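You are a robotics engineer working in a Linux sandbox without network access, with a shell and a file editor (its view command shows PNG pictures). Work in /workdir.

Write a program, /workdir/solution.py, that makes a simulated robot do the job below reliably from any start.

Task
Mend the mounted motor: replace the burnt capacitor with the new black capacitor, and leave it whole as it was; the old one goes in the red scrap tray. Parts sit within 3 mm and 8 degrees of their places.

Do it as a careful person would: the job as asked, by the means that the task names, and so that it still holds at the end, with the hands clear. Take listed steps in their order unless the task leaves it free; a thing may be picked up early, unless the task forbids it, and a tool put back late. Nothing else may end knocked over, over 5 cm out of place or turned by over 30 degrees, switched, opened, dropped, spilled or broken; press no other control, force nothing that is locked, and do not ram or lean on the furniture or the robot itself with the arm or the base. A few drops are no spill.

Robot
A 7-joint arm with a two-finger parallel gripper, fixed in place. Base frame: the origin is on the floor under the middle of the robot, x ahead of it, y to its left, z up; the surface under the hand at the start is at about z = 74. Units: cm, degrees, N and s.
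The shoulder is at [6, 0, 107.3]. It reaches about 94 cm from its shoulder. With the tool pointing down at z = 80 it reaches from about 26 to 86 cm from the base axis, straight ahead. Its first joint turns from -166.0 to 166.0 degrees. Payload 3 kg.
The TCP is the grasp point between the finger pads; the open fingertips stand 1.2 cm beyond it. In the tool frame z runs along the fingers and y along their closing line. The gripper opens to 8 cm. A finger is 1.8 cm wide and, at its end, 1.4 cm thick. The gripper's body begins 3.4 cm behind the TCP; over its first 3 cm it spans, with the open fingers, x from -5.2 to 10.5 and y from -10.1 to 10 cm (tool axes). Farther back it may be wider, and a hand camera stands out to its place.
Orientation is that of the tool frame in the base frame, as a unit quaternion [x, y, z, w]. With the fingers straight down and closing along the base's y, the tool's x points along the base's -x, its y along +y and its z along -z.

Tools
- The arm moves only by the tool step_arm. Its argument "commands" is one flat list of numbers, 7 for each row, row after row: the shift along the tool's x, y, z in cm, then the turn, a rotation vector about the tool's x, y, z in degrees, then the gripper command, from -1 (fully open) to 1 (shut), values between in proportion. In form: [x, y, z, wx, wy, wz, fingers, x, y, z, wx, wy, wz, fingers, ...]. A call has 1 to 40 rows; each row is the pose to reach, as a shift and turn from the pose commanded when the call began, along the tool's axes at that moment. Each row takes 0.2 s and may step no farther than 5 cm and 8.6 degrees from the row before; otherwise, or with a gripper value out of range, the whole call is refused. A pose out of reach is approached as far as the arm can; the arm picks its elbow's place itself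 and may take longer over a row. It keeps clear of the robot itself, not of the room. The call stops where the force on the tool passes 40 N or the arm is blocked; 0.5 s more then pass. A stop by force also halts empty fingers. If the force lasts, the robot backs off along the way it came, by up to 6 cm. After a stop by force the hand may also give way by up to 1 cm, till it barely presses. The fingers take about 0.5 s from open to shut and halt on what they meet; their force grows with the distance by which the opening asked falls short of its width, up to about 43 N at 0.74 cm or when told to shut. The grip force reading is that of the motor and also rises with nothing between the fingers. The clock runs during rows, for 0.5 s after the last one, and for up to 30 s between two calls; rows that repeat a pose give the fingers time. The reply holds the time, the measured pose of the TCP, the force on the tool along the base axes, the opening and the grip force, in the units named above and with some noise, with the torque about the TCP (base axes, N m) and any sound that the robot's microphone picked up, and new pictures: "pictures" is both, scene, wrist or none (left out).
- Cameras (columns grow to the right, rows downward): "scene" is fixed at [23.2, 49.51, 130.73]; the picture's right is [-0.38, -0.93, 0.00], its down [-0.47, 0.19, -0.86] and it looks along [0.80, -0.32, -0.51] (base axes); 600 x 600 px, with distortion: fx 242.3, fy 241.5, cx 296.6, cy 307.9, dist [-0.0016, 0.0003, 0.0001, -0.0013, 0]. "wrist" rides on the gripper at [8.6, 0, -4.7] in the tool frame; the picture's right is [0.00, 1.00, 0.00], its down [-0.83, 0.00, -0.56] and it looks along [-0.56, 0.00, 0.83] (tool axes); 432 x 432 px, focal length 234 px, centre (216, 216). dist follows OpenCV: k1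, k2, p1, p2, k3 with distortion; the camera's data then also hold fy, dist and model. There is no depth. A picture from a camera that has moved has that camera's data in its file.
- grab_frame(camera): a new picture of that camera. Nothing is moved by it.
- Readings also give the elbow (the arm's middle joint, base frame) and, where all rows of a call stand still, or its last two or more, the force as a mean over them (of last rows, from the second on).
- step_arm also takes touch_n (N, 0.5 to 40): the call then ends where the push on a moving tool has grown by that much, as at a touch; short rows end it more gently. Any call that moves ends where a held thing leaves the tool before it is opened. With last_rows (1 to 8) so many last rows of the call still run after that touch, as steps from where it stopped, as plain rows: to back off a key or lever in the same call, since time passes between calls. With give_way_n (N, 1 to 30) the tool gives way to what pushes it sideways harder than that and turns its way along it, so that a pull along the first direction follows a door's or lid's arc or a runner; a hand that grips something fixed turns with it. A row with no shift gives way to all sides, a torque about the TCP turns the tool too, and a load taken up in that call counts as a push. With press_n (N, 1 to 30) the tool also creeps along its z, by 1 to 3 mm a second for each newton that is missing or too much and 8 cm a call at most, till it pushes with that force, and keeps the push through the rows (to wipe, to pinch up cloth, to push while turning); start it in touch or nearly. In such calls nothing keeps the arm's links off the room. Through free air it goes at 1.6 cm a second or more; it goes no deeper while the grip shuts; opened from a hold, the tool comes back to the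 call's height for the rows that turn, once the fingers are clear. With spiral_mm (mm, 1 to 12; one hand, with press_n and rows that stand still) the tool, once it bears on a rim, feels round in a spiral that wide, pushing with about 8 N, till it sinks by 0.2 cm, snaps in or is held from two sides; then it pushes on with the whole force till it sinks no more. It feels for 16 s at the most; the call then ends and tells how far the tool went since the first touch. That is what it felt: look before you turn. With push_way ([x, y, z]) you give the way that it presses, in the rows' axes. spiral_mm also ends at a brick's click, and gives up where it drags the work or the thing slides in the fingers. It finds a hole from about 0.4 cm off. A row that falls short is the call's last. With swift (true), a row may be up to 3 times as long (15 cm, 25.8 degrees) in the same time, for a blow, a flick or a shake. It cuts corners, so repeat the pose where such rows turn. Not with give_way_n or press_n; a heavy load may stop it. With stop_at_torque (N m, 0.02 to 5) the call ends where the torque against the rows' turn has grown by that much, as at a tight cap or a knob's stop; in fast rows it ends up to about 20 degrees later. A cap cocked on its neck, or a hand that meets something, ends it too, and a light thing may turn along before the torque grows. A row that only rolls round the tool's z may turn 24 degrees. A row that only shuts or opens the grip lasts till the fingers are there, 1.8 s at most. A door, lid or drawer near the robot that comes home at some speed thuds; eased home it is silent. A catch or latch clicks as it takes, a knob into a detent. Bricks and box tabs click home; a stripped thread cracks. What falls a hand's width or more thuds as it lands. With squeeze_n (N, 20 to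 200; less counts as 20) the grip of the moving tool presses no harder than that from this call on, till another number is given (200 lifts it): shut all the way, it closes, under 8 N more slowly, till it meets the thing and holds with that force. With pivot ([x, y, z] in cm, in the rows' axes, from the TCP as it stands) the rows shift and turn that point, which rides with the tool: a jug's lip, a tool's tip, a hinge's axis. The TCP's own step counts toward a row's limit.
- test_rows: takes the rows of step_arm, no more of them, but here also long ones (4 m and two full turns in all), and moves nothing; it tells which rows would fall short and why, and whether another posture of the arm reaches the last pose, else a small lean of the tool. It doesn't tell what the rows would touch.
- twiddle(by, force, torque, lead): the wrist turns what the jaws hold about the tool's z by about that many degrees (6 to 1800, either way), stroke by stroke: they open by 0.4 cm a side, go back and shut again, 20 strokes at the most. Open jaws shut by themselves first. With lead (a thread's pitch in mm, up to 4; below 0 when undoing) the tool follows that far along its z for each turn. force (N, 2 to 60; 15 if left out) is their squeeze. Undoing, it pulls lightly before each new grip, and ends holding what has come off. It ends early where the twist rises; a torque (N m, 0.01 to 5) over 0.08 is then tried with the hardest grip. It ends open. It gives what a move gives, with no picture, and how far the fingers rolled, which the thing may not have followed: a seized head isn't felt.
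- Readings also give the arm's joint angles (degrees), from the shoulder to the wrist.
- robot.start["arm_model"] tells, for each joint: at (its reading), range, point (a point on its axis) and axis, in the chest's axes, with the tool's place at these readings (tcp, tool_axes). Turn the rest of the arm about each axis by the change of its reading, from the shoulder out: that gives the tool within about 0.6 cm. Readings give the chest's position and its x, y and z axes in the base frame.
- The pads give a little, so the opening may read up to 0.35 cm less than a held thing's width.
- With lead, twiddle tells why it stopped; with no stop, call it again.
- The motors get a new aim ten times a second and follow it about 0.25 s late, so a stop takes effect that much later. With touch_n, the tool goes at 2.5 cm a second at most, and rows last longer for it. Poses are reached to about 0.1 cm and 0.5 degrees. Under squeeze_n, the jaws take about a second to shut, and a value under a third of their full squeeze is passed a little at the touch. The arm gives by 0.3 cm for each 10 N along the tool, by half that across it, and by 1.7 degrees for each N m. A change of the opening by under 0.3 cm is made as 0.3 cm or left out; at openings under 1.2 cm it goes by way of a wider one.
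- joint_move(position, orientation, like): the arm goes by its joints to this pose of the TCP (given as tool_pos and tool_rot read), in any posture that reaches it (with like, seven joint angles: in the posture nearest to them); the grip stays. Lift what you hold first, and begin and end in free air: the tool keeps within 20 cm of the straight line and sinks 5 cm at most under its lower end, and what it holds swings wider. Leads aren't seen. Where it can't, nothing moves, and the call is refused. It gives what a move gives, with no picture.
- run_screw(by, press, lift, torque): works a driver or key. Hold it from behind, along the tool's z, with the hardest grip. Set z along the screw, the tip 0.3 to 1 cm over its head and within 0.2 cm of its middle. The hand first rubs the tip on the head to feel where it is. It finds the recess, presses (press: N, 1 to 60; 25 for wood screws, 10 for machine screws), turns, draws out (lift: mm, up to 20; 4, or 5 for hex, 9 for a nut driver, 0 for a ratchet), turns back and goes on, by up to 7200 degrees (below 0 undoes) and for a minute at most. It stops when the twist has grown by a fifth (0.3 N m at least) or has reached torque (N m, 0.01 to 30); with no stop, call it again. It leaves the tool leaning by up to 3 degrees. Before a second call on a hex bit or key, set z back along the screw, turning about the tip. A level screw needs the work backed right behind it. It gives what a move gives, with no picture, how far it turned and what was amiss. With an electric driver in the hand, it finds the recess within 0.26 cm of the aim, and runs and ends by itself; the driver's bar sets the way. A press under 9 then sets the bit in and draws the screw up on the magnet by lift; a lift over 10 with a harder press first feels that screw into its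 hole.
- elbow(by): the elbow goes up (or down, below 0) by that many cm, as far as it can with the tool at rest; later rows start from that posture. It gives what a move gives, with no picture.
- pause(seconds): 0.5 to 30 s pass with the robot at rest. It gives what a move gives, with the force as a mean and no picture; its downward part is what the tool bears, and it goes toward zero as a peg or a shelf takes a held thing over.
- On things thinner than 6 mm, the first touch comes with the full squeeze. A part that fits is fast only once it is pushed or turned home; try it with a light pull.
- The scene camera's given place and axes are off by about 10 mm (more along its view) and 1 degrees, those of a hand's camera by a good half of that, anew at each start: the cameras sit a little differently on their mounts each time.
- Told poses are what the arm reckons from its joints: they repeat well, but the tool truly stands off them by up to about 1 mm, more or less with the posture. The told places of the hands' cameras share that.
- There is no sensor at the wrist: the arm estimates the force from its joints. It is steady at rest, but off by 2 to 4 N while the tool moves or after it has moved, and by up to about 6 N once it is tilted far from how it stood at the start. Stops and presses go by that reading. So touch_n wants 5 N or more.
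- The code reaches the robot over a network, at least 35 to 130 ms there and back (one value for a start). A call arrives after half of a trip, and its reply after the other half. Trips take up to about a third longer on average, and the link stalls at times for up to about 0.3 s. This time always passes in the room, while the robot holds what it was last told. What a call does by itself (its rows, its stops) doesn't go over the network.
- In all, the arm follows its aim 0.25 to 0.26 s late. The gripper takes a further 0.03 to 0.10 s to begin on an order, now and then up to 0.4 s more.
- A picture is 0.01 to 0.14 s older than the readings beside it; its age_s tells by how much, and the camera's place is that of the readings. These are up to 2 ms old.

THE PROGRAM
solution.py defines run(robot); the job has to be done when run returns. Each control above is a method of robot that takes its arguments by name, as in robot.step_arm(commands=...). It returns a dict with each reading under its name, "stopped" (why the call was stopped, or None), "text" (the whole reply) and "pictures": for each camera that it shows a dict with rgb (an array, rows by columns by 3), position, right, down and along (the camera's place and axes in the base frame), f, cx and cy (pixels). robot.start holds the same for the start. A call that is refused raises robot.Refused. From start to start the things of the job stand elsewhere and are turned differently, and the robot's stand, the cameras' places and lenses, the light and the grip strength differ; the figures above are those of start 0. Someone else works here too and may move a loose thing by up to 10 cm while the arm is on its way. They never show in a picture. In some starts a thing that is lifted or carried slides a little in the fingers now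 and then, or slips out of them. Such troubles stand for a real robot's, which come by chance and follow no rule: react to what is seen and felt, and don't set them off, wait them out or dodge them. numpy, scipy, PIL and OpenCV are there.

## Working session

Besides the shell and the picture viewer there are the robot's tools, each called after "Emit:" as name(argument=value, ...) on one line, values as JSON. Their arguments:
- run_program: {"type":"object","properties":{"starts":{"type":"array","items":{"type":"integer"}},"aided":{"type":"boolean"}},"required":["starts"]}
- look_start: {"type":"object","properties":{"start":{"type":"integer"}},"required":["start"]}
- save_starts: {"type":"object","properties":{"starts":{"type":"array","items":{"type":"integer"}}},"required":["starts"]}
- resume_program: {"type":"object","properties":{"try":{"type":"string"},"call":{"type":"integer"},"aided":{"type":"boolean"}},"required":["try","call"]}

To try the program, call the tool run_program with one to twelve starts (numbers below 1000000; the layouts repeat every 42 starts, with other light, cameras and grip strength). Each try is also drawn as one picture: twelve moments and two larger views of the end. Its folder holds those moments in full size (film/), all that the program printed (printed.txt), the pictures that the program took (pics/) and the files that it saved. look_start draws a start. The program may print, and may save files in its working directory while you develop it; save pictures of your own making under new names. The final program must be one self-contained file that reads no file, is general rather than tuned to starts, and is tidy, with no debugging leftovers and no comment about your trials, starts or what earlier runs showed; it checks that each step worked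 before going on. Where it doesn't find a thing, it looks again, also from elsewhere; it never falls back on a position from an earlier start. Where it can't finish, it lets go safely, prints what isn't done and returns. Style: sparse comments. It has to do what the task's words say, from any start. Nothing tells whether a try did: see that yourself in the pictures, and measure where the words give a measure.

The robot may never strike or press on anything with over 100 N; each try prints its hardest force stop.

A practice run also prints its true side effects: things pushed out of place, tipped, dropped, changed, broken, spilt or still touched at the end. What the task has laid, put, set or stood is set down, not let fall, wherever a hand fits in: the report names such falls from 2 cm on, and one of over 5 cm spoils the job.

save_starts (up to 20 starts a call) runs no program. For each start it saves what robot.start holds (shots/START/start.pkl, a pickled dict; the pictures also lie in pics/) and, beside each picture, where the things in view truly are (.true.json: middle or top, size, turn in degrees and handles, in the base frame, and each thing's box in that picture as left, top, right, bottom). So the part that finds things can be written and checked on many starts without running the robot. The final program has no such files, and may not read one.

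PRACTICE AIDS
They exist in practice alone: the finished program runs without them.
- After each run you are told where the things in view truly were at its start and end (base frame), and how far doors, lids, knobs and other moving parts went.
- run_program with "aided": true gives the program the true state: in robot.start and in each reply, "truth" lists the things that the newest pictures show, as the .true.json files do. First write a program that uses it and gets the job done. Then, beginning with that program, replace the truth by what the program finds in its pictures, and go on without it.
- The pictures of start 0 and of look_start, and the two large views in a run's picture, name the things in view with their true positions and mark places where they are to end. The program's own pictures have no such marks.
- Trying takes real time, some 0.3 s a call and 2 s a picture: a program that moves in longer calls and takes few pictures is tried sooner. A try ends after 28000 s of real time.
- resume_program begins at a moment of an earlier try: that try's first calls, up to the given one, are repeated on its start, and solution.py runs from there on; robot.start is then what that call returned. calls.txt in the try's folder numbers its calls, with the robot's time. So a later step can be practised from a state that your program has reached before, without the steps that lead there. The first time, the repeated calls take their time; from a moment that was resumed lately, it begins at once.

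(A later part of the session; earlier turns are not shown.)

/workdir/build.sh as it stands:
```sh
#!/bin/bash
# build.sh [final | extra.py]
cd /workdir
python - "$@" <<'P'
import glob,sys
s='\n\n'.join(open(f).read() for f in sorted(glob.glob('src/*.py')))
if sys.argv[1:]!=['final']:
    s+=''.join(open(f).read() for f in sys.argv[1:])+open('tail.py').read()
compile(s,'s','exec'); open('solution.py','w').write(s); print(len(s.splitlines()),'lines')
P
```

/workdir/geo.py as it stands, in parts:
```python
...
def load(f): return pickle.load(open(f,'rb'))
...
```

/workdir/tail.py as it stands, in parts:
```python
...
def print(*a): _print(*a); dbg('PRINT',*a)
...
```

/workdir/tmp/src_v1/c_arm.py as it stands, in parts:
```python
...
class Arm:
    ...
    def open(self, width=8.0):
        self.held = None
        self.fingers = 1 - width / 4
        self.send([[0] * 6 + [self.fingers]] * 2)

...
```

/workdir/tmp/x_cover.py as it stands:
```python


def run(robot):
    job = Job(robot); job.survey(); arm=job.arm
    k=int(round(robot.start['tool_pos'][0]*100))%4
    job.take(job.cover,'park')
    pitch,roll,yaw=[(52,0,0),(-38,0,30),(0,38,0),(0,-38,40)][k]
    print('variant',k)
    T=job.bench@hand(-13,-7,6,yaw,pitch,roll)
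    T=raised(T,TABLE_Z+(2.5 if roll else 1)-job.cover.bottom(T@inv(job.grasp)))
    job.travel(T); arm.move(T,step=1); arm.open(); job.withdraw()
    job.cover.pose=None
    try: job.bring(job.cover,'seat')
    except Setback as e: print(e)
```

Emit:
run_program(starts=[25,28,29,30,31,2,13,43], aided=true)

```text
start 25: the program ran to its end; ended at 307 s after 208 calls; force stops 0; side effects: none; picture: runs/029_start25/film.png
truly, at the start (base frame, cm): new black capacitor middle [70.2, 12.8, 75.0], turned 111.0 degrees; grey capacitor cover middle [60.7, 24.0, 77.2], turned -90.0 degrees; scrap tray top [62.9, 40.3, 74.4], turned -104.0 degrees; green plug middle [54.3, 0.1, 74.6], turned 90.0 degrees; brown plug middle [54.3, -4.1, 74.6], turned 90.0 degrees; red scrap tray middle [62.9, 40.3, 75.5], turned -104.0 degrees
truly, at the end (base frame, cm): grey capacitor cover middle [60.7, 24.0, 77.2], turned -90.0 degrees; burnt capacitor middle [62.5, 40.1, 75.4], turned -77.0 degrees; scrap tray top [62.9, 40.3, 74.4], turned -104.0 degrees; red scrap tray middle [62.9, 40.3, 75.5], turned -104.0 degrees; leaflet middle [87.4, 28.4, 87.3], turned -93.0 degrees; green plug middle [54.3, 0.1, 74.6], turned 90.0 degrees; green lead middle [66.2, 0.1, 74.3]; brown plug middle [54.3, -4.1, 74.6], turned 90.0 degrees; brown lead middle [66.2, -4.1, 74.3]; green plug middle [78.1, 0.1, 74.6], turned 90.0 degrees; yellow plug middle [54.3, -8.3, 74.6], turned 90.0 degrees; brown plug middle [78.1, -4.1, 74.6], turned 90.0 degrees; blue plug middle [54.3, -12.5, 74.6], turned 90.0 degrees
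The motor is mended and the burnt capacitor is in the tray.

start 28: the program ran to its end; ended at 313 s after 230 calls; force stops 0; side effects: none; picture: runs/029_start28/film.png
truly, at the start (base frame, cm): new black capacitor middle [54.7, 20.3, 75.0], turned -145.0 degrees; grey capacitor cover middle [70.7, 24.0, 77.2], turned -90.0 degrees; scrap tray top [69.9, 41.7, 74.4], turned -103.0 degrees; blue plug middle [64.3, -12.5, 74.6], turned 90.0 degrees; yellow plug middle [64.3, -8.3, 74.6], turned 90.0 degrees; brown plug middle [64.3, -4.1, 74.6], turned 90.0 degrees; green plug middle [64.3, 0.1, 74.6], turned 90.0 degrees
truly, at the end (base frame, cm): grey capacitor cover middle [70.7, 24.0, 77.2], turned -90.0 degrees; burnt capacitor middle [69.4, 41.8, 75.4], turned -106.0 degrees; scrap tray top [70.0, 41.8, 74.4], turned -103.0 degrees; leaflet middle [93.1, 32.2, 87.3], turned -82.0 degrees; red scrap tray middle [70.0, 41.8, 75.5], turned -103.0 degrees; green plug middle [64.3, 0.1, 74.6], turned 90.0 degrees; green lead middle [76.2, 0.1, 74.3]; brown plug middle [64.3, -4.1, 74.6], turned 90.0 degrees; brown lead middle [76.2, -4.1, 74.3]; green plug middle [88.1, 0.1, 74.6], turned 90.0 degrees; yellow plug middle [64.3, -8.3, 74.6], turned 90.0 degrees; brown plug middle [88.1, -4.1, 74.6], turned 90.0 degrees; yellow lead middle [76.2, -8.4, 74.3]; yellow plug middle [88.1, -8.3, 74.6], turned 90.0 degrees; blue plug middle [64.3, -12.5, 74.6], turned 90.0 degrees; blue lead middle [76.2, -12.6, 74.3]
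The motor is mended and the burnt capacitor is in the tray.

start 29: the program ran to its end; ended at 323 s after 221 calls; force stops 0; side effects: none; picture: runs/029_start29/film.png
truly, at the start (base frame, cm): new black capacitor middle [75.8, 14.8, 75.0], turned -113.0 degrees; grey capacitor cover middle [70.7, 29.0, 77.2], turned -90.0 degrees; scrap tray top [68.6, 41.1, 74.4], turned -113.0 degrees; green plug middle [64.3, 5.1, 74.6], turned 90.0 degrees; brown plug middle [64.3, 0.9, 74.6], turned 90.0 degrees; yellow plug middle [64.3, -3.3, 74.6], turned 90.0 degrees; blue plug middle [64.3, -7.5, 74.6], turned 90.0 degrees; green lead middle [76.2, 5.1, 74.3]; brown lead middle [76.2, 0.9, 74.3]; yellow lead middle [76.2, -3.4, 74.3]; blue lead middle [76.2, -7.6, 74.3]
truly, at the end (base frame, cm): grey capacitor cover middle [70.7, 29.0, 77.2], turned -90.0 degrees; burnt capacitor middle [67.7, 41.2, 75.4], turned -83.0 degrees; scrap tray top [68.7, 41.2, 74.4], turned -113.0 degrees; red scrap tray middle [68.7, 41.2, 75.5], turned -113.0 degrees; green plug middle [64.3, 5.1, 74.6], turned 90.0 degrees; leaflet middle [98.6, 40.1, 87.3], turned -84.0 degrees; green lead middle [76.2, 5.1, 74.3]; brown plug middle [64.3, 0.9, 74.6], turned 90.0 degrees; brown lead middle [76.2, 0.9, 74.3]; green plug middle [88.1, 5.1, 74.6], turned 90.0 degrees; yellow plug middle [64.3, -3.3, 74.6], turned 90.0 degrees; brown plug middle [88.1, 0.9, 74.6], turned 90.0 degrees; yellow lead middle [76.2, -3.4, 74.3]; yellow plug middle [88.1, -3.3, 74.6], turned 90.0 degrees; blue plug middle [64.3, -7.5, 74.6], turned 90.0 degrees; blue lead middle [76.2, -7.6, 74.3]
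The motor is mended and the burnt capacitor is in the tray.

start 30: the program ran to its end; ended at 311 s after 222 calls; force stops 0; side effects: none; picture: runs/029_start30/film.png
truly, at the start (base frame, cm): new black capacitor middle [53.6, 38.2, 75.0], turned -72.0 degrees; grey capacitor cover middle [65.7, 29.0, 77.2], turned -90.0 degrees; scrap tray top [69.8, 40.5, 74.4], turned -83.0 degrees; green plug middle [59.3, 5.1, 74.6], turned 90.0 degrees; brown plug middle [59.3, 0.9, 74.6], turned 90.0 degrees
truly, at the end (base frame, cm): grey capacitor cover middle [65.7, 29.0, 77.2], turned -90.0 degrees; burnt capacitor middle [68.9, 40.3, 75.4], turned -85.0 degrees; scrap tray top [69.8, 40.5, 74.4], turned -83.0 degrees; red scrap tray middle [69.8, 40.5, 75.5], turned -83.0 degrees; leaflet middle [92.4, 42.5, 87.3], turned -79.0 degrees; green plug middle [59.3, 5.1, 74.6], turned 90.0 degrees; green lead middle [71.2, 5.1, 74.3]; brown plug middle [59.3, 0.9, 74.6], turned 90.0 degrees; brown lead middle [71.2, 0.9, 74.3]; green plug middle [83.1, 5.1, 74.6], turned 90.0 degrees; yellow plug middle [59.3, -3.3, 74.6], turned 90.0 degrees; brown plug middle [83.1, 0.9, 74.6], turned 90.0 degrees; yellow lead middle [71.2, -3.4, 74.3]; yellow plug middle [83.1, -3.3, 74.6], turned 90.0 degrees; blue plug middle [59.3, -7.5, 74.6], turned 90.0 degrees; blue lead middle [71.2, -7.6, 74.3]
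The motor is mended and the burnt capacitor is in the tray.

start 31: the program ran to its end; ended at 280 s after 196 calls; force stops 0; side effects: none; picture: runs/029_start31/film.png
truly, at the start (base frame, cm): new black capacitor middle [56.0, 35.8, 75.0], turned -7.0 degrees; grey capacitor cover middle [65.7, 34.0, 77.2], turned -90.0 degrees; scrap tray top [67.5, 44.8, 74.4], turned -86.0 degrees; blue plug middle [59.3, -2.5, 74.6], turned 90.0 degrees; yellow plug middle [59.3, 1.7, 74.6], turned 90.0 degrees; brown plug middle [59.3, 5.9, 74.6], turned 90.0 degrees; green plug middle [59.3, 10.1, 74.6], turned 90.0 degrees; blue lead middle [71.2, -2.5, 74.3]; yellow lead middle [71.2, 1.6, 74.3]; brown lead middle [71.2, 5.9, 74.3]; green lead middle [71.2, 10.1, 74.3]
truly, at the end (base frame, cm): grey capacitor cover middle [65.7, 34.0, 77.2], turned -89.0 degrees; burnt capacitor middle [66.9, 45.1, 75.4], turned -85.0 degrees; scrap tray top [67.6, 44.9, 74.4], turned -86.0 degrees; red scrap tray middle [67.6, 44.9, 75.5], turned -86.0 degrees; green plug middle [59.3, 10.1, 74.6], turned 90.0 degrees; green lead middle [71.2, 10.1, 74.3]; leaflet middle [97.4, 40.0, 87.3], turned -87.0 degrees; brown plug middle [59.3, 5.9, 74.6], turned 90.0 degrees; brown lead middle [71.2, 5.9, 74.3]; green plug middle [83.1, 10.1, 74.6], turned 90.0 degrees; yellow plug middle [59.3, 1.7, 74.6], turned 90.0 degrees; brown plug middle [83.1, 5.9, 74.6], turned 90.0 degrees; yellow lead middle [71.2, 1.6, 74.3]; yellow plug middle [83.1, 1.7, 74.6], turned 90.0 degrees; blue plug middle [59.3, -2.5, 74.6], turned 90.0 degrees; blue lead middle [71.2, -2.5, 74.3]
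The motor is mended and the burnt capacitor is in the tray.

start 2: the program ran to its end; ended at 261 s after 197 calls; force stops 0; side effects: none; picture: runs/029_start2/film.png
truly, at the start (base frame, cm): new black capacitor middle [46.6, 30.9, 75.0], turned 157.0 degrees; grey capacitor cover middle [60.7, 34.0, 77.2], turned -90.0 degrees; scrap tray top [58.8, 49.7, 74.4], turned -87.0 degrees
truly, at the end (base frame, cm): grey capacitor cover middle [60.7, 34.0, 77.2], turned -90.0 degrees; burnt capacitor middle [57.7, 49.9, 75.4], turned -84.0 degrees; scrap tray top [58.8, 49.7, 74.4], turned -87.0 degrees; red scrap tray middle [58.8, 49.7, 75.5], turned -87.0 degrees; leaflet middle [85.6, 45.4, 87.3], turned -82.0 degrees; green plug middle [54.3, 10.1, 74.6], turned 90.0 degrees; green lead middle [66.2, 10.1, 74.3]; brown plug middle [54.3, 5.9, 74.6], turned 90.0 degrees; brown lead middle [66.2, 5.9, 74.3]; green plug middle [78.1, 10.1, 74.6], turned 90.0 degrees; yellow plug middle [54.3, 1.7, 74.6], turned 90.0 degrees; brown plug middle [78.1, 5.9, 74.6], turned 90.0 degrees; yellow lead middle [66.2, 1.6, 74.3]; yellow plug middle [78.1, 1.7, 74.6], turned 90.0 degrees; blue plug middle [54.3, -2.5, 74.6], turned 90.0 degrees; blue lead middle [66.2, -2.6, 74.3]
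The motor is mended and the burnt capacitor is in the tray.

start 13: the program ran to its end; ended at 296 s after 206 calls; force stops 0; side effects: none; picture: runs/029_start13/film.png
truly, at the start (base frame, cm): new black capacitor middle [45.6, 34.0, 75.0], turned -53.0 degrees; grey capacitor cover middle [60.7, 34.0, 77.2], turned -90.0 degrees; scrap tray top [64.8, 51.3, 74.4], turned -84.0 degrees
truly, at the end (base frame, cm): grey capacitor cover middle [60.7, 34.0, 77.2], turned -90.0 degrees; burnt capacitor middle [63.7, 51.0, 75.4], turned -76.0 degrees; scrap tray top [64.8, 51.3, 74.4], turned -84.0 degrees; red scrap tray middle [64.8, 51.3, 75.5], turned -84.0 degrees; leaflet middle [86.5, 47.2, 87.3], turned -83.0 degrees; green lead middle [66.2, 10.1, 74.3]; green plug middle [54.3, 10.1, 74.6], turned 90.0 degrees; brown lead middle [66.2, 5.9, 74.3]; brown plug middle [54.3, 5.9, 74.6], turned 90.0 degrees; green plug middle [78.1, 10.1, 74.6], turned 90.0 degrees; brown plug middle [78.1, 5.9, 74.6], turned 90.0 degrees; yellow plug middle [54.3, 1.7, 74.6], turned 90.0 degrees; yellow lead middle [66.2, 1.6, 74.3]; yellow plug middle [78.1, 1.7, 74.6], turned 90.0 degrees; blue plug middle [54.3, -2.5, 74.6], turned 90.0 degrees; blue lead middle [66.2, -2.5, 74.3]
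The motor is mended and the burnt capacitor is in the tray.

start 43: the program ran to its end; ended at 254 s after 185 calls; force stops 0; side effects: none; picture: runs/029_start43/film.png
truly, at the start (base frame, cm): new black capacitor middle [70.0, 9.3, 75.0], turned 58.0 degrees; grey capacitor cover middle [60.7, 29.0, 77.2], turned -90.0 degrees; scrap tray top [47.6, 38.1, 74.4], turned -69.0 degrees; green plug middle [54.3, 5.1, 74.6], turned 90.0 degrees; brown plug middle [54.3, 0.9, 74.6], turned 90.0 degrees; yellow plug middle [54.3, -3.3, 74.6], turned 90.0 degrees; blue plug middle [54.3, -7.5, 74.6], turned 90.0 degrees
truly, at the end (base frame, cm): grey capacitor cover middle [60.7, 29.0, 77.2], turned -90.0 degrees; burnt capacitor middle [49.1, 38.1, 75.4], turned -89.0 degrees; scrap tray top [47.6, 38.2, 74.4], turned -69.0 degrees; red scrap tray middle [47.6, 38.2, 75.5], turned -69.0 degrees; leaflet middle [86.1, 38.2, 87.3], turned -87.0 degrees; green plug middle [54.3, 5.1, 74.6], turned 90.0 degrees; green lead middle [66.2, 5.1, 74.3]; brown plug middle [54.3, 0.9, 74.6], turned 90.0 degrees; brown lead middle [66.2, 0.9, 74.3]; green plug middle [78.1, 5.1, 74.6], turned 90.0 degrees; yellow plug middle [54.3, -3.3, 74.6], turned 90.0 degrees; brown plug middle [78.1, 0.9, 74.6], turned 90.0 degrees; yellow lead middle [66.2, -3.4, 74.3]; yellow plug middle [78.1, -3.3, 74.6], turned 90.0 degrees; blue plug middle [54.3, -7.5, 74.6], turned 90.0 degrees; blue lead middle [66.2, -7.6, 74.3]
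The motor is mended and the burnt capacitor is in the tray.
```

```bash
cd /workdir && cat > an.sh <<'E'
#!/bin/bash
# anomalies only
for r in "$@"; do echo "== $r $(grep -c PICK $r/log.txt) picks; $(grep END $r/log.txt)"; grep -E "press.*False|feel False|STOP|thud|refused [1-9]|PRINT (Try|Stop)|CRASH" $r/log.txt | sed 's/capacitor/c/' | cut -c1-130
awk '/search|track/ { for(i=1;i<=NF;i++) if($i=="ERR"){ s=($4+0==$4)?$4:$5; if($3!="tray" && ($(i+1)^2+$(i+2)^2+$(i+3)^2>0.16 || $(i+5)^2>36 || s<0.6)) print } }' $r/log.txt | sed 's/capacitor/c/' | cut -c1-150; done
E
chmod +x an.sh; ./an.sh runs/029_*; ./build.sh tmp/x_cover.py
```

```text
== runs/029_start13 6 picks;  296.1 END cpu 66
 227.6   press (28, 3) {'spiral_mm': 3} False (0.14 0.01 4.74|-0.1 1.4 -0.2) [-0.3, -2.5, 1.2] 3: it sank and bears again, or is h
== runs/029_start2 6 picks;  261.1 END cpu 59
== runs/029_start25 6 picks;  306.6 END cpu 64
 229.2   press (28, 3) {'spiral_mm': 3} False (0.02 0.02 4.55|-0.0 -0.9 1.1) [2.2, 0.8, -1.4] 3: it sank and bears again, or is he
  56.0   track new c 1.18 (-17.03 -0.15 1.89|yaw 180.0 tilt 97.5 roll -0.2) d 0.81 7.5 ERR 0.11 -0.03 -0.10 tilt 7.5 v 10
  58.9   track new c 1.04 (-16.86 -0.08 1.87|yaw 178.7 tilt 90.1 roll 0.4) d 0.03 0.2 ERR 0.08 -0.05 -0.08 tilt 7.1 v 11
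== runs/029_start28 7 picks;  312.5 END cpu 67
 143.8 PICK burnt c tray hand (0.00 0.00 4.33|0.0 0.0 0.0) off [0.   0.   0.93] w 3.8 5.6 refused 1 cpu 0.3
== runs/029_start29 6 picks;  323.4 END cpu 69
 219.8   press (28, 3) {'spiral_mm': 3} False (-0.07 -0.13 4.62|-0.0 -0.2 0.7) [0.3, -1.2, -1.2] 3: it sank and bears again, or is
 228.4   press (28, 3) {'spiral_mm': 2} False (-0.05 0.03 4.64|-4.0 -2.0 -1.7) [1.5, -2.1, 0.1] 3: it sank and bears again, or is 
 237.6   press (28, 3) {'spiral_mm': 2} False (-0.02 0.05 4.63|-8.4 -0.6 -2.0) [0.8, -1.8, 0.8] 3: it sank and bears again, or is 
 258.9   press (28, 3) {'spiral_mm': 3} False (-0.06 -0.16 4.43|-3.6 -4.5 2.9) [7.5, 1.4, 2.8]  
 269.5   press (28, 3) {'spiral_mm': 4} False (0.04 -0.05 4.32|-3.9 -2.1 -0.0) [0.9, -3.4, 3.6] 3: it sank and bears again, or is 
== runs/029_start30 6 picks;  311.4 END cpu 78
  17.3 PICK new c block hand (-12.52 9.02 1.62|17.3 0.9 -0.1) off [0.62 0.   0.  ] w 3.8 5.6 refused 4 cpu 0.9
== runs/029_start31 6 picks;  280.4 END cpu 65
== runs/029_start43 5 picks;  253.8 END cpu 70
1390 lines
```

Emit:
run_program(starts=[4,5,46,47], aided=true)

```text
start 4: the program ran to its end; ended at 180 s after 116 calls; force stops 0; side effects: none; picture: runs/030_start4/film.png
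truly, at the start (base frame, cm): new black capacitor middle [73.8, 28.1, 75.2], turned -170.0 degrees; grey capacitor cover middle [65.7, 34.0, 77.2], turned -90.0 degrees; blue plug middle [59.3, -2.5, 74.6], turned 90.0 degrees; yellow plug middle [59.3, 1.7, 74.6], turned 90.0 degrees; brown plug middle [59.3, 5.9, 74.6], turned 90.0 degrees; blue lead middle [71.2, -2.6, 74.3]; green plug middle [59.3, 10.1, 74.6], turned 90.0 degrees; yellow lead middle [71.2, 1.6, 74.3]; brown lead middle [71.2, 5.9, 74.3]
truly, at the end (base frame, cm): new black capacitor middle [73.8, 28.1, 75.2], turned -170.0 degrees; grey capacitor cover middle [65.7, 34.0, 77.2], turned -90.0 degrees; scrap tray top [66.6, 46.2, 74.4], turned -105.0 degrees; red scrap tray middle [66.6, 46.2, 75.5], turned -105.0 degrees; green lead middle [71.2, 10.1, 74.3]; green plug middle [59.3, 10.1, 74.6], turned 90.0 degrees; brown lead middle [71.2, 5.9, 74.3]; brown plug middle [59.3, 5.9, 74.6], turned 90.0 degrees; leaflet middle [93.4, 48.4, 87.3], turned -80.0 degrees; green plug middle [83.1, 10.1, 74.6], turned 90.0 degrees; yellow plug middle [59.3, 1.7, 74.6], turned 90.0 degrees; yellow lead middle [71.2, 1.6, 74.3]; brown plug middle [83.1, 5.9, 74.6], turned 90.0 degrees; yellow plug middle [83.1, 1.7, 74.6], turned 90.0 degrees; blue lead middle [71.2, -2.6, 74.3]; blue plug middle [59.3, -2.5, 74.6], turned 90.0 degrees
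variant 0

start 5: the program ran to its end; ended at 183 s after 115 calls; force stops 0; side effects: none; picture: runs/030_start5/film.png
truly, at the start (base frame, cm): new black capacitor middle [41.9, 33.9, 75.0], turned -81.0 degrees; grey capacitor cover middle [60.7, 34.0, 77.2], turned -90.0 degrees; scrap tray top [64.4, 51.0, 74.4], turned -89.0 degrees; yellow plug middle [54.3, 1.7, 74.6], turned 90.0 degrees; blue plug middle [54.3, -2.5, 74.6], turned 90.0 degrees; brown plug middle [54.3, 5.9, 74.6], turned 90.0 degrees; green plug middle [54.3, 10.1, 74.6], turned 90.0 degrees; yellow lead middle [66.2, 1.6, 74.3]; blue lead middle [66.2, -2.6, 74.3]; brown lead middle [66.2, 5.9, 74.3]; green lead middle [66.2, 10.1, 74.3]
truly, at the end (base frame, cm): new black capacitor middle [41.9, 33.9, 75.0], turned -81.0 degrees; grey capacitor cover middle [60.7, 34.0, 77.2], turned -90.0 degrees; scrap tray top [64.4, 51.0, 74.4], turned -89.0 degrees; red scrap tray middle [64.4, 51.0, 75.5], turned -89.0 degrees; leaflet middle [86.8, 40.6, 87.3], turned -80.0 degrees; green lead middle [66.2, 10.1, 74.3]; green plug middle [54.3, 10.1, 74.6], turned 90.0 degrees; brown lead middle [66.2, 5.9, 74.3]; brown plug middle [54.3, 5.9, 74.6], turned 90.0 degrees; green plug middle [78.1, 10.1, 74.6], turned 90.0 degrees; yellow plug middle [54.3, 1.7, 74.6], turned 90.0 degrees; yellow lead middle [66.2, 1.6, 74.3]; brown plug middle [78.1, 5.9, 74.6], turned 90.0 degrees; yellow plug middle [78.1, 1.7, 74.6], turned 90.0 degrees; blue lead middle [66.2, -2.6, 74.3]; blue plug middle [54.3, -2.5, 74.6], turned 90.0 degrees
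variant 1

start 46: the program ran to its end; ended at 171 s after 112 calls; force stops 0; side effects: none; picture: runs/030_start46/film.png
truly, at the start (base frame, cm): new black capacitor middle [73.8, 28.1, 75.2], turned -170.0 degrees; grey capacitor cover middle [65.7, 34.0, 77.2], turned -90.0 degrees; scrap tray top [66.6, 46.2, 74.4], turned -105.0 degrees; red scrap tray middle [66.6, 46.2, 75.5], turned -105.0 degrees
truly, at the end (base frame, cm): new black capacitor middle [73.8, 28.1, 75.2], turned -170.0 degrees; grey capacitor cover middle [65.7, 34.0, 77.2], turned -90.0 degrees; scrap tray top [66.6, 46.2, 74.4], turned -105.0 degrees; red scrap tray middle [66.6, 46.2, 75.5], turned -105.0 degrees; green lead middle [71.2, 10.1, 74.3]; green plug middle [59.3, 10.1, 74.6], turned 90.0 degrees; brown lead middle [71.2, 5.9, 74.3]; brown plug middle [59.3, 5.9, 74.6], turned 90.0 degrees; leaflet middle [93.4, 48.4, 87.3], turned -80.0 degrees; green plug middle [83.1, 10.1, 74.6], turned 90.0 degrees; yellow plug middle [59.3, 1.7, 74.6], turned 90.0 degrees; yellow lead middle [71.2, 1.6, 74.3]; brown plug middle [83.1, 5.9, 74.6], turned 90.0 degrees; yellow plug middle [83.1, 1.7, 74.6], turned 90.0 degrees; blue lead middle [71.2, -2.6, 74.3]; blue plug middle [59.3, -2.5, 74.6], turned 90.0 degrees
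variant 0

start 47: the program ran to its end; ended at 183 s after 113 calls; force stops 0; side effects: none; picture: runs/030_start47/film.png
truly, at the start (base frame, cm): new black capacitor middle [41.9, 33.9, 75.0], turned -81.0 degrees; grey capacitor cover middle [60.7, 34.0, 77.2], turned -90.0 degrees; scrap tray top [64.4, 51.0, 74.4], turned -89.0 degrees
truly, at the end (base frame, cm): new black capacitor middle [41.9, 33.9, 75.0], turned -81.0 degrees; grey capacitor cover middle [60.7, 34.0, 77.2], turned -90.0 degrees; scrap tray top [64.4, 51.0, 74.4], turned -89.0 degrees; red scrap tray middle [64.4, 51.0, 75.5], turned -89.0 degrees; leaflet middle [86.8, 40.6, 87.3], turned -80.0 degrees; green lead middle [66.2, 10.1, 74.3]; green plug middle [54.3, 10.1, 74.6], turned 90.0 degrees; brown lead middle [66.2, 5.9, 74.3]; brown plug middle [54.3, 5.9, 74.6], turned 90.0 degrees; green plug middle [78.1, 10.1, 74.6], turned 90.0 degrees; yellow lead middle [66.2, 1.6, 74.3]; yellow plug middle [54.3, 1.7, 74.6], turned 90.0 degrees; brown plug middle [78.1, 5.9, 74.6], turned 90.0 degrees; yellow plug middle [78.1, 1.7, 74.6], turned 90.0 degrees; blue lead middle [66.2, -2.6, 74.3]; blue plug middle [54.3, -2.5, 74.6], turned 90.0 degrees
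variant 1
```

```bash
cd /workdir && awk '$1>=190 && $1<=325' runs/029_start29/log.txt | cut -c1-230 | sed 's/capacitor/c/'; python - <<'E'
import pickle
d=pickle.load(open('runs/029_start29/log.pkl','rb'))
for k,e in enumerate(d['log']):
    if e['t']>200: print(k,e['t'],e['w'],e['truth']['new black capacitor'])
E
```

```text
 192.5   track new c 2.09 (-3.07 -12.45 2.60|yaw 179.9 tilt 0.0 roll 0.0) d 0.02 0.3 ERR -0.11 0.20 0.05 tilt 0.0 v 32
 194.2   track new c 2.29 (-3.11 -12.47 2.60|yaw 178.9 tilt 0.0 roll 0.0) d 0.05 0.9 ERR -0.15 0.18 0.05 tilt 0.0 v 33
 196.9   feel True left 0.05 (-3.12 -12.42 3.53|-0.8 0.1 -0.3) [2.2, -0.3, 0.8]  
 201.1   shut 3.81 [26.7, 41.8, -11.7, 105.3, 13.3, 34.4, 8.1]
 202.9 PLACE new c seat (0.00 0.00 3.40|yaw 180.0 tilt 0.0 roll 0.0) hand (-0.01 -0.02 4.34|-0.0 0.0 0.0) cpu 0.0
 205.5   carried (-0.09 -0.05 6.27|0.2 -0.3 0.5) bottom 2.9
 205.5   track new c 1.74 (-0.02 -0.00 5.32|yaw 179.4 tilt 1.0 roll -0.4) d 0.09 0.0 ERR -0.05 0.15 -0.03 tilt 0.0 v 34
 207.9   feel True left 0.08 (-0.02 -0.00 5.67|0.6 1.1 -0.3) [1.6, -1.4, 0.6]  
 207.9   track new c 1.96 (0.02 0.02 4.72|yaw -179.2 tilt 0.0 roll -0.3) d 0.01 0.0 ERR -0.02 0.18 -0.03 tilt -1.0 v 35
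 219.8   press (28, 3) {'spiral_mm': 3} False (-0.07 -0.13 4.62|-0.0 -0.2 0.7) [0.3, -1.2, -1.2] 3: it sank and bears again, or is held from two sides; the c 
 219.8   track new c 2.05 (-0.27 -0.03 3.82|yaw -177.4 tilt 2.5 roll -2.6) d 0.29 2.8 ERR -0.32 0.15 0.18 tilt 1.5 v 36
 228.4   press (28, 3) {'spiral_mm': 2} False (-0.05 0.03 4.64|-4.0 -2.0 -1.7) [1.5, -2.1, 0.1] 3: it sank and bears again, or is held from two sides; the c 
 228.4   track new c 1.64 (-0.26 0.09 3.80|yaw -178.7 tilt 1.6 roll 0.1) d 0.04 2.4 ERR -0.29 0.24 0.05 tilt -0.4 v 37
 237.6   press (28, 3) {'spiral_mm': 2} False (-0.02 0.05 4.63|-8.4 -0.6 -2.0) [0.8, -1.8, 0.8] 3: it sank and bears again, or is held from two sides; the c 
 237.6   track new c 1.76 (-0.28 0.08 3.85|yaw 178.2 tilt 1.6 roll 1.8) d 0.10 1.5 ERR -0.32 0.12 0.11 tilt -0.4 v 38
 258.9   press (28, 3) {'spiral_mm': 3} False (-0.06 -0.16 4.43|-3.6 -4.5 2.9) [7.5, 1.4, 2.8]  
 258.9   track new c 1.59 (-0.16 -0.08 3.56|yaw -179.2 tilt 3.7 roll -3.0) d 0.15 2.9 ERR -0.19 0.19 0.01 tilt 0.7 v 39
 261.1   heard snap
 269.5   press (28, 3) {'spiral_mm': 4} False (0.04 -0.05 4.32|-3.9 -2.1 -0.0) [0.9, -3.4, 3.6] 3: it sank and bears again, or is held from two sides; the c 
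 269.5   track new c 1.62 (-0.11 0.02 3.46|yaw -178.9 tilt 0.4 roll -1.0) d 0.05 0.0 ERR -0.15 0.18 0.02 tilt -0.6 v 40
 276.4     letgo 1.74
 276.4     letgo 0.14
 276.4     letgo 0.38
 280.9   track new c 1.55 (0.01 0.04 3.40|yaw -179.0 tilt 0.0 roll 0.0) d 0.05 1.0 ERR -0.03 0.20 -0.05 tilt -1.0 v 42
 280.9 PICK cover seat hand (-10.23 3.07 3.80|-0.7 0.0 0.0) off [-0.8   0.    1.46] w 5.6 7.3999999999999995 refused 0 cpu 0.6
 286.4   track cover 1.26 (-9.44 3.05 2.35|yaw -0.5 tilt 0.0 roll 0.0) d 0.01 0.1 ERR -0.09 0.10 0.05 tilt 0.0 v 43
 288.1   track cover 1.26 (-9.43 3.08 2.35|yaw -0.3 tilt 0.0 roll 0.0) d 0.02 0.3 ERR -0.08 0.13 0.05 tilt 0.0 v 44
 290.9   feel True left 0.07 (-10.23 3.15 3.79|-0.5 0.2 -0.1) [-0.6, 0.6, 1.5]  
 295.1   shut 5.61 [38.4, 40.3, -7.8, 106.8, 9.2, 33.6, 24.7]
 296.5 PLACE cover seat (0.00 0.00 3.15|yaw -0.0 tilt 0.0 roll 0.0) hand (-0.84 0.03 4.62|-0.0 0.0 0.0) cpu 0.0
 299.0   carried (-0.88 0.03 9.43|-0.0 -0.5 0.1) bottom 5.6
 299.0   track cover 1.00 (0.00 0.06 7.96|yaw -1.5 tilt 0.0 roll 0.7) d 0.09 1.1 ERR -0.04 0.11 -0.03 tilt -1.0 v 45
 302.6   feel True left 0.04 (-0.92 0.01 6.47|1.7 0.0 -0.3) [-0.2, 1.0, -0.1]  
 302.6   track cover 0.79 (-0.05 0.06 5.03|yaw 0.1 tilt 0.0 roll 0.1) d 0.01 0.0 ERR -0.09 0.11 0.03 tilt 0.0 v 46
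 309.0   press (28, 3) {'spiral_mm': 3} True (-0.92 -0.06 4.56|0.7 -0.1 -0.5) [0.5, -2.2, -0.8] 3: it sank and bears again, or is held from two sides; the c snap
 311.3     letgo 1.07
 311.3     letgo -0.01
 311.3     letgo 0.19
 315.8   track cover 1.02 (-0.00 0.00 3.15|yaw -0.5 tilt 0.0 roll 0.0) d 0.00 0.5 ERR -0.05 0.16 -0.05 tilt 0.0 v 48
 318.8   track burnt c 1.18 (-3.44 12.14 1.41|yaw -172.0 tilt 90.2 roll -1.4) d 0.01 0.2 ERR -0.05 0.15 0.02 tilt 0.2 v 49
 321.5   track cover 0.95 (-0.02 0.01 3.15|yaw -0.6 tilt 0.0 roll 0.0) d 0.02 0.6 ERR -0.06 0.17 -0.05 tilt 0.0 v 50
 323.4 PRINT The motor is mended and the burnt c is in the tray.
 323.4 END cpu 69
34 205.5 3.81 {'name': 'new black capacitor', 'centre': [70.7, 29.0, 78.9], 'size': [3.8, 2.0, 3.9], 'yaw': 90.0, 'tilt': 1, 'foot_top_z': [76.9, 80.9], '_n': 34}
35 207.9 3.81 {'name': 'new black capacitor', 'centre': [70.7, 29.0, 78.3], 'size': [3.8, 2.0, 3.9], 'yaw': 91.0, 'tilt': 1, 'foot_top_z': [76.3, 80.3], '_n': 35}
36 219.8 3.81 {'name': 'new black capacitor', 'centre': [70.7, 29.0, 77.2], 'size': [3.8, 2.0, 3.9], 'yaw': 90.0, 'tilt': 1, 'foot_top_z': [75.3, 79.2], '_n': 36}
37 228.4 3.87 {'name': 'new black capacitor', 'centre': [70.7, 29.0, 77.3], 'size': [3.8, 2.0, 3.9], 'yaw': 89.0, 'tilt': 2, 'foot_top_z': [75.3, 79.3], '_n': 37}
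38 237.6 3.99 {'name': 'new black capacitor', 'centre': [70.7, 29.1, 77.3], 'size': [3.8, 2.0, 3.9], 'yaw': 89.0, 'tilt': 2, 'foot_top_z': [75.3, 79.3], '_n': 38}
39 258.9 3.87 {'name': 'new black capacitor', 'centre': [70.7, 28.9, 77.1], 'size': [3.8, 2.0, 3.9], 'yaw': 90.0, 'tilt': 3, 'foot_top_z': [75.0, 79.1], '_n': 39}
40 269.5 3.87 {'name': 'new black capacitor', 'centre': [70.7, 29.0, 77.0], 'size': [3.8, 2.0, 3.9], 'yaw': 89.0, 'tilt': 1, 'foot_top_z': [75.0, 78.9], '_n': 40}
41 276.4 4.86 {'name': 'new black capacitor', 'centre': [70.7, 29.0, 77.0], 'size': [3.8, 2.0, 3.9], 'yaw': 90.0, 'tilt': 1, 'foot_top_z': [75.0, 79.0], '_n': 41}
42 280.9 7.98 {'name': 'new black capacitor', 'centre': [70.7, 29.0, 77.0], 'size': [3.8, 2.0, 3.9], 'yaw': 90.0, 'tilt': 1, 'foot_top_z': [75.0, 79.0], '_n': 42}
43 286.4 7.38 {'name': 'new black capacitor', 'centre': [70.7, 29.0, 77.0], 'size': [3.8, 2.0, 3.9], 'yaw': 90.0, 'tilt': 1, 'foot_top_z': [75.0, 79.0], '_n': 43}
44 288.1 7.38 {'name': 'new black capacitor', 'centre': [70.7, 29.0, 77.0], 'size': [3.8, 2.0, 3.9], 'yaw': 90.0, 'tilt': 1, 'foot_top_z': [75.0, 79.0], '_n': 44}
45 299.0 5.61 {'name': 'new black capacitor', 'centre': [70.7, 29.0, 77.0], 'size': [3.8, 2.0, 3.9], 'yaw': 90.0, 'tilt': 1, 'foot_top_z': [75.0, 79.0], '_n': 45}
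46 302.6 5.61 {'name': 'new black capacitor', 'centre': [70.7, 29.0, 77.0], 'size': [3.8, 2.0, 3.9], 'yaw': 90.0, 'tilt': 1, 'foot_top_z': [75.0, 79.0], '_n': 46}
47 311.3 6.6 {'name': 'new black capacitor', 'centre': [70.7, 29.0, 77.0], 'size': [3.8, 2.0, 3.9], 'yaw': 90.0, 'tilt': 1, 'foot_top_z': [75.0, 79.0], '_n': 47}
48 315.8 8.01 {'name': 'new black capacitor', 'centre': [70.7, 29.0, 77.0], 'size': [3.8, 2.0, 3.9], 'yaw': 90.0, 'tilt': 1, 'foot_top_z': [75.0, 79.0], '_n': 48}
49 318.8 8.01 {'name': 'new black capacitor', 'centre': [70.7, 29.0, 77.0], 'size': [3.8, 2.0, 3.9], 'yaw': 90.0, 'tilt': 1, 'foot_top_z': [75.0, 79.0], '_n': 49}
50 321.5 8.01 {'name': 'new black capacitor', 'centre': [70.7, 29.0, 77.0], 'size': [3.8, 2.0, 3.9], 'yaw': 90.0, 'tilt': 1, 'foot_top_z': [75.0, 79.0], '_n': 50}
```

```bash
cd /workdir && for r in 029_start29 029_start13 029_start25 026_start23 026_start27; do t=$(grep "press (28.*False" runs/$r/log.txt | head -1 | awk '{print $1}'); echo $r $t $(awk -v t=$t '$2==t' runs/$r/calls.txt | tr '\n' ';'); done
cat > solution.py <<'E'
import numpy as np
def run(robot):
    S=dict(r=robot.start)
    def look(tag):
        o=robot.grab_frame(camera='wrist'); r=S['r']
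        t=[x for x in o['truth'] if 'new black' in x['name']]
        print(tag,r['t'],r['tool_pos'],r['gripper_width'],r['ft_force'],r.get('heard'),(r['stopped'] or '')[:90],t and (t[0]['centre'],t[0]['yaw'],t[0].get('tilt')))
        return 'snap' in str(r.get('heard'))
    def go(rows,**k):
        S['r']=r=robot.step_arm(commands=[float(v) for q in rows for v in q],**k)
    look('start')
    go([[0]*6+[1]]*15,press_n=30)
    if look('plain'): return
    for rad in (0.15,0.25):
        a=np.radians(np.arange(30)*24); e=np.minimum(1,np.minimum(np.arange(30)+1,29-np.arange(30))/4)
        go([[rad*q*np.cos(x),rad*q*np.sin(x),0,0,0,2*q*np.sin(2.5*x),1] for x,q in zip(a,e)],press_n=10)
        if look('wiggle'): return
        go([[0]*6+[1]]*15,press_n=30)
        if look('plain'): return
E
```

```text
029_start29 219.8 157 219.8 s step_arm;158 219.8 s grab_frame;
029_start13 227.6 158 227.6 s step_arm;
029_start25 229.2 165 229.2 s step_arm;
026_start23 282.4 196 282.4 s step_arm;
026_start27 194.9 142 194.9 s step_arm;143 194.9 s grab_frame;
```

Emit:
resume_program(try="029_start29", call=157, aided=true)

```text
start 29: the program ran to its end; ended at 223 s after 3 calls; force stops 0; side effects: new capacitor is still touched; picture: runs/031_start29/film.png
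truly, at the start (base frame, cm): new black capacitor middle [75.8, 14.8, 75.0], turned -113.0 degrees; grey capacitor cover middle [70.7, 29.0, 77.2], turned -90.0 degrees; scrap tray top [68.6, 41.1, 74.4], turned -113.0 degrees; green plug middle [64.3, 5.1, 74.6], turned 90.0 degrees; brown plug middle [64.3, 0.9, 74.6], turned 90.0 degrees; yellow plug middle [64.3, -3.3, 74.6], turned 90.0 degrees; blue plug middle [64.3, -7.5, 74.6], turned 90.0 degrees; green lead middle [76.2, 5.1, 74.3]; brown lead middle [76.2, 0.9, 74.3]; yellow lead middle [76.2, -3.4, 74.3]; blue lead middle [76.2, -7.6, 74.3]
truly, at the end (base frame, cm): new black capacitor middle [70.7, 29.0, 77.0], turned 90.0 degrees; grey capacitor cover middle [61.3, 32.1, 76.3], turned -91.0 degrees; burnt capacitor middle [67.7, 41.2, 75.4], turned -83.0 degrees; scrap tray top [68.7, 41.2, 74.4], turned -113.0 degrees; red scrap tray middle [68.7, 41.2, 75.5], turned -113.0 degrees; green lead middle [76.2, 5.1, 74.3]; green plug middle [64.3, 5.1, 74.6], turned 90.0 degrees; brown lead middle [76.2, 0.9, 74.3]; brown plug middle [64.3, 0.9, 74.6], turned 90.0 degrees; leaflet middle [98.6, 40.1, 87.3], turned -84.0 degrees; green plug middle [88.1, 5.1, 74.6], turned 90.0 degrees; yellow lead middle [76.2, -3.4, 74.3]; yellow plug middle [64.3, -3.3, 74.6], turned 90.0 degrees; brown plug middle [88.1, 0.9, 74.6], turned 90.0 degrees; yellow plug middle [88.1, -3.3, 74.6], turned 90.0 degrees; blue lead middle [76.2, -7.6, 74.3]
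start 219.8 [70.56, 29.02, 78.62] 3.81 [0.3, -1.2, -1.2] None stopped in row 3: it sank and bears again, or is held from two sides; the commanded pose i ([70.7, 29.0, 77.2], 90.0, 1)
plain 223.4 [70.66, 29.13, 78.34] 3.81 [-12.7, -6.9, 29.2] snap  ([70.7, 29.0, 77.0], 90.0, 1)
```

Emit:
resume_program(try="029_start13", call=158, aided=true)

```text
start 13: the program ran to its end; ended at 252 s after 11 calls; force stops 0; side effects: new capacitor is still touched; picture: runs/032_start13/film.png
truly, at the start (base frame, cm): new black capacitor middle [45.6, 34.0, 75.0], turned -53.0 degrees; grey capacitor cover middle [60.7, 34.0, 77.2], turned -90.0 degrees; scrap tray top [64.8, 51.3, 74.4], turned -84.0 degrees
truly, at the end (base frame, cm): new black capacitor middle [60.9, 34.1, 77.4], turned 90.0 degrees; grey capacitor cover middle [51.2, 37.0, 76.3], turned -90.0 degrees; burnt capacitor middle [63.7, 51.0, 75.4], turned -76.0 degrees; scrap tray top [64.8, 51.3, 74.4], turned -84.0 degrees; red scrap tray middle [64.8, 51.3, 75.5], turned -84.0 degrees; green lead middle [66.2, 10.1, 74.3]; green plug middle [54.3, 10.1, 74.6], turned 90.0 degrees; leaflet middle [86.5, 47.2, 87.3], turned -83.0 degrees; brown lead middle [66.2, 5.9, 74.3]; brown plug middle [54.3, 5.9, 74.6], turned 90.0 degrees; yellow lead middle [66.2, 1.6, 74.3]; yellow plug middle [54.3, 1.7, 74.6], turned 90.0 degrees; blue lead middle [66.2, -2.5, 74.3]; blue plug middle [54.3, -2.5, 74.6], turned 90.0 degrees
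start 227.6 [60.82, 34.18, 78.81] 3.81 [-0.3, -2.5, 1.2] None stopped in row 3: it sank and bears again, or is held from two sides; the commanded pose i ([60.8, 34.1, 77.4], 90.0, 5)
plain 231.2 [60.89, 34.19, 78.77] 3.81 [-10.6, -8.7, 29.5] None  ([60.9, 34.1, 77.4], 90.0, 5)
wiggle 237.9 [60.88, 34.2, 78.75] 3.81 [-4.5, -3.5, 10.8] None  ([60.8, 34.1, 77.4], 90.0, 5)
plain 241.6 [60.89, 34.21, 78.74] 3.81 [-9.5, -7.7, 29.7] None  ([60.8, 34.1, 77.4], 90.0, 5)
wiggle 248.2 [60.9, 34.2, 78.73] 3.81 [-2.9, -2.8, 11.5] None  ([60.9, 34.1, 77.4], 90.0, 5)
plain 251.9 [60.91, 34.2, 78.72] 3.81 [-8.5, -7.4, 30.2] None  ([60.9, 34.1, 77.4], 90.0, 6)
```

Emit:
resume_program(try="029_start25", call=165, aided=true)

```text
start 25: the program ran to its end; ended at 233 s after 3 calls; force stops 0; side effects: new capacitor is still touched; picture: runs/033_start25/film.png
truly, at the start (base frame, cm): new black capacitor middle [70.2, 12.8, 75.0], turned 111.0 degrees; grey capacitor cover middle [60.7, 24.0, 77.2], turned -90.0 degrees; scrap tray top [62.9, 40.3, 74.4], turned -104.0 degrees; green plug middle [54.3, 0.1, 74.6], turned 90.0 degrees; brown plug middle [54.3, -4.1, 74.6], turned 90.0 degrees; red scrap tray middle [62.9, 40.3, 75.5], turned -104.0 degrees
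truly, at the end (base frame, cm): new black capacitor middle [60.7, 24.0, 77.0], turned 90.0 degrees; grey capacitor cover middle [51.3, 26.9, 76.3], turned -90.0 degrees; burnt capacitor middle [62.5, 40.1, 75.4], turned -77.0 degrees; scrap tray top [62.9, 40.3, 74.4], turned -104.0 degrees; red scrap tray middle [62.9, 40.3, 75.5], turned -104.0 degrees; leaflet middle [87.4, 28.4, 87.3], turned -93.0 degrees
start 229.2 [60.7, 23.92, 78.5] 3.81 [2.2, 0.8, -1.4] None stopped in row 3: it sank and bears again, or is held from two sides; the commanded pose i ([60.6, 24.0, 77.2], 90.0, 2)
plain 232.9 [60.82, 23.96, 78.24] 3.81 [-9.6, -3.9, 30.7] snap  ([60.7, 24.0, 77.0], 90.0, 0)
```

Emit:
resume_program(try="026_start23", call=196, aided=true)

```text
start 23: the program ran to its end; ended at 286 s after 3 calls; force stops 0; side effects: new capacitor is still touched; picture: runs/034_start23/film.png
truly, at the start (base frame, cm): new black capacitor middle [52.7, 25.7, 75.0], turned -94.0 degrees; grey capacitor cover middle [60.7, 29.0, 77.2], turned -90.0 degrees; scrap tray top [58.3, 44.2, 74.4], turned -57.0 degrees; brown plug middle [54.3, 0.9, 74.6], turned 90.0 degrees; green plug middle [54.3, 5.1, 74.6], turned 90.0 degrees; yellow plug middle [54.3, -3.3, 74.6], turned 90.0 degrees; blue plug middle [54.3, -7.5, 74.6], turned 90.0 degrees; brown lead middle [66.2, 0.9, 74.3]; green lead middle [66.2, 5.1, 74.3]; yellow lead middle [66.2, -3.4, 74.3]; blue lead middle [66.2, -7.6, 74.3]
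truly, at the end (base frame, cm): new black capacitor middle [60.7, 29.0, 77.0], turned 90.0 degrees; grey capacitor cover middle [51.3, 32.0, 76.3], turned -90.0 degrees; burnt capacitor middle [57.5, 44.1, 75.4], turned -87.0 degrees; scrap tray top [58.4, 44.2, 74.4], turned -57.0 degrees; red scrap tray middle [58.4, 44.2, 75.5], turned -57.0 degrees; green lead middle [66.2, 5.1, 74.3]; green plug middle [54.3, 5.1, 74.6], turned 90.0 degrees; leaflet middle [88.1, 39.1, 87.3], turned -82.0 degrees; brown lead middle [66.2, 0.9, 74.3]; brown plug middle [54.3, 0.9, 74.6], turned 90.0 degrees; yellow lead middle [66.2, -3.4, 74.3]; yellow plug middle [54.3, -3.3, 74.6], turned 90.0 degrees; blue lead middle [66.2, -7.6, 74.3]; blue plug middle [54.3, -7.5, 74.6], turned 90.0 degrees
start 282.4 [60.53, 29.02, 78.58] 3.8 [2.1, 1.4, -3.1] None stopped in row 3: it sank and bears again, or is held from two sides; the commanded pose i ([60.6, 29.0, 77.2], 90.0, 3)
plain 286.2 [60.72, 29.07, 78.29] 3.8 [-9.6, -5.8, 29.6] snap  ([60.7, 29.0, 77.0], 90.0, 0)
```

Emit:
resume_program(try="026_start27", call=142, aided=true)

```text
start 27: the program ran to its end; ended at 219 s after 11 calls; force stops 0; side effects: new capacitor is still touched; picture: runs/035_start27/film.png
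truly, at the start (base frame, cm): new black capacitor middle [48.9, 12.6, 75.0], turned 95.0 degrees; grey capacitor cover middle [60.7, 29.0, 77.2], turned -90.0 degrees; scrap tray top [54.2, 44.1, 74.4], turned -114.0 degrees
truly, at the end (base frame, cm): new black capacitor middle [60.8, 29.0, 77.3], turned 90.0 degrees; grey capacitor cover middle [51.2, 32.1, 76.3], turned -89.0 degrees; burnt capacitor middle [53.5, 44.2, 75.4], turned -84.0 degrees; scrap tray top [54.3, 44.1, 74.4], turned -114.0 degrees; red scrap tray middle [54.3, 44.1, 75.5], turned -114.0 degrees; leaflet middle [88.1, 30.5, 87.3], turned -86.0 degrees
start 194.9 [60.93, 29.05, 78.64] 3.81 [-0.6, -0.7, 0.4] None stopped in row 3: it sank and bears again, or is held from two sides; the commanded pose i ([60.8, 29.0, 77.3], 90.0, 4)
plain 198.5 [60.97, 29.02, 78.61] 3.81 [-12.6, -7.3, 28.5] None  ([60.8, 29.0, 77.3], 90.0, 5)
wiggle 205.2 [60.98, 29.03, 78.6] 3.81 [-4.4, -1.9, 9.4] None  ([60.8, 29.0, 77.3], 90.0, 5)
plain 208.9 [61.01, 29.04, 78.56] 3.81 [-11.6, -5.9, 28.2] None  ([60.8, 29.0, 77.3], 90.0, 5)
wiggle 215.5 [61.01, 29.03, 78.53] 3.81 [-4.6, -3.0, 11.3] None  ([60.8, 29.0, 77.3], 90.0, 5)
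plain 219.2 [61.02, 29.04, 78.51] 3.81 [-11.1, -8.7, 28.2] None  ([60.8, 29.0, 77.3], 90.0, 5)
```

```bash
cd /workdir && cat > solution.py <<'E'
import numpy as np
def run(robot):
    S=dict(r=robot.start)
    def look(tag):
        o=robot.grab_frame(camera='wrist'); r=S['r']
        t=[x for x in o['truth'] if 'new black' in x['name']]
        print(tag,r['t'],r['tool_pos'],r['gripper_width'],r['ft_force'],r.get('heard'),(r['stopped'] or '')[:30],t and (t[0]['centre'],t[0]['yaw'],t[0].get('tilt')))
        return 'snap' in str(r.get('heard'))
    def go(rows,**k):
        S['r']=r=robot.step_arm(commands=[float(v) for q in rows for v in q],**k)
    go([[0]*6+[1]]*15,press_n=30)
    if look('plain'): return
    for dx in (0.3,0.3,0.3):
        go([[0,0,-0.2,0,0,0,1]]*2); look('unload')
        go([[dx,-dx*.45,0,0,0,0,1]]*2); 
        if look('shift'): return
        go([[0]*6+[1]]*15,press_n=30)
        if look('plain'): return
E
```

```text
(no output)
```

Emit:
resume_program(try="029_start13", call=158, aided=true)

```text
start 13: the program ran to its end; ended at 243 s after 14 calls; force stops 0; side effects: new capacitor is still touched; picture: runs/036_start13/film.png
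truly, at the start (base frame, cm): new black capacitor middle [45.6, 34.0, 75.0], turned -53.0 degrees; grey capacitor cover middle [60.7, 34.0, 77.2], turned -90.0 degrees; scrap tray top [64.8, 51.3, 74.4], turned -84.0 degrees
truly, at the end (base frame, cm): new black capacitor middle [60.7, 34.0, 77.0], turned 90.0 degrees; grey capacitor cover middle [51.2, 37.0, 76.3], turned -90.0 degrees; burnt capacitor middle [63.7, 51.0, 75.4], turned -76.0 degrees; scrap tray top [64.8, 51.3, 74.4], turned -84.0 degrees; red scrap tray middle [64.8, 51.3, 75.5], turned -84.0 degrees; green lead middle [66.2, 10.1, 74.3]; green plug middle [54.3, 10.1, 74.6], turned 90.0 degrees; leaflet middle [86.5, 47.2, 87.3], turned -83.0 degrees; brown lead middle [66.2, 5.9, 74.3]; brown plug middle [54.3, 5.9, 74.6], turned 90.0 degrees; yellow lead middle [66.2, 1.6, 74.3]; yellow plug middle [54.3, 1.7, 74.6], turned 90.0 degrees; blue lead middle [66.2, -2.5, 74.3]; blue plug middle [54.3, -2.5, 74.6], turned 90.0 degrees
plain 231.2 [60.91, 34.17, 78.78] 3.81 [-9.2, -8.2, 29.3] None  ([60.9, 34.1, 77.4], 90.0, 5)
unload 232.2 [60.91, 34.17, 78.78] 3.81 [-9.2, -7.9, 25.5] None  ([60.9, 34.1, 77.4], 90.0, 6)
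shift 233.3 [60.89, 34.17, 78.78] 3.81 [-1.6, -4.7, 22.6] None  ([60.8, 34.0, 77.4], 90.0, 5)
plain 236.9 [60.88, 34.16, 78.76] 3.81 [-2.0, -6.2, 29.6] None  ([60.8, 34.0, 77.4], 90.0, 5)
unload 238.0 [60.89, 34.16, 78.76] 3.81 [-3.0, -5.8, 26.3] None  ([60.8, 34.0, 77.4], 90.0, 5)
shift 239.0 [60.86, 34.14, 78.75] 3.81 [6.9, -0.9, 23.3] None  ([60.8, 34.0, 77.4], 90.0, 4)
plain 242.7 [60.73, 34.12, 78.26] 3.81 [1.2, -1.3, 27.7] snap  ([60.7, 34.0, 77.0], 90.0, 0)
```

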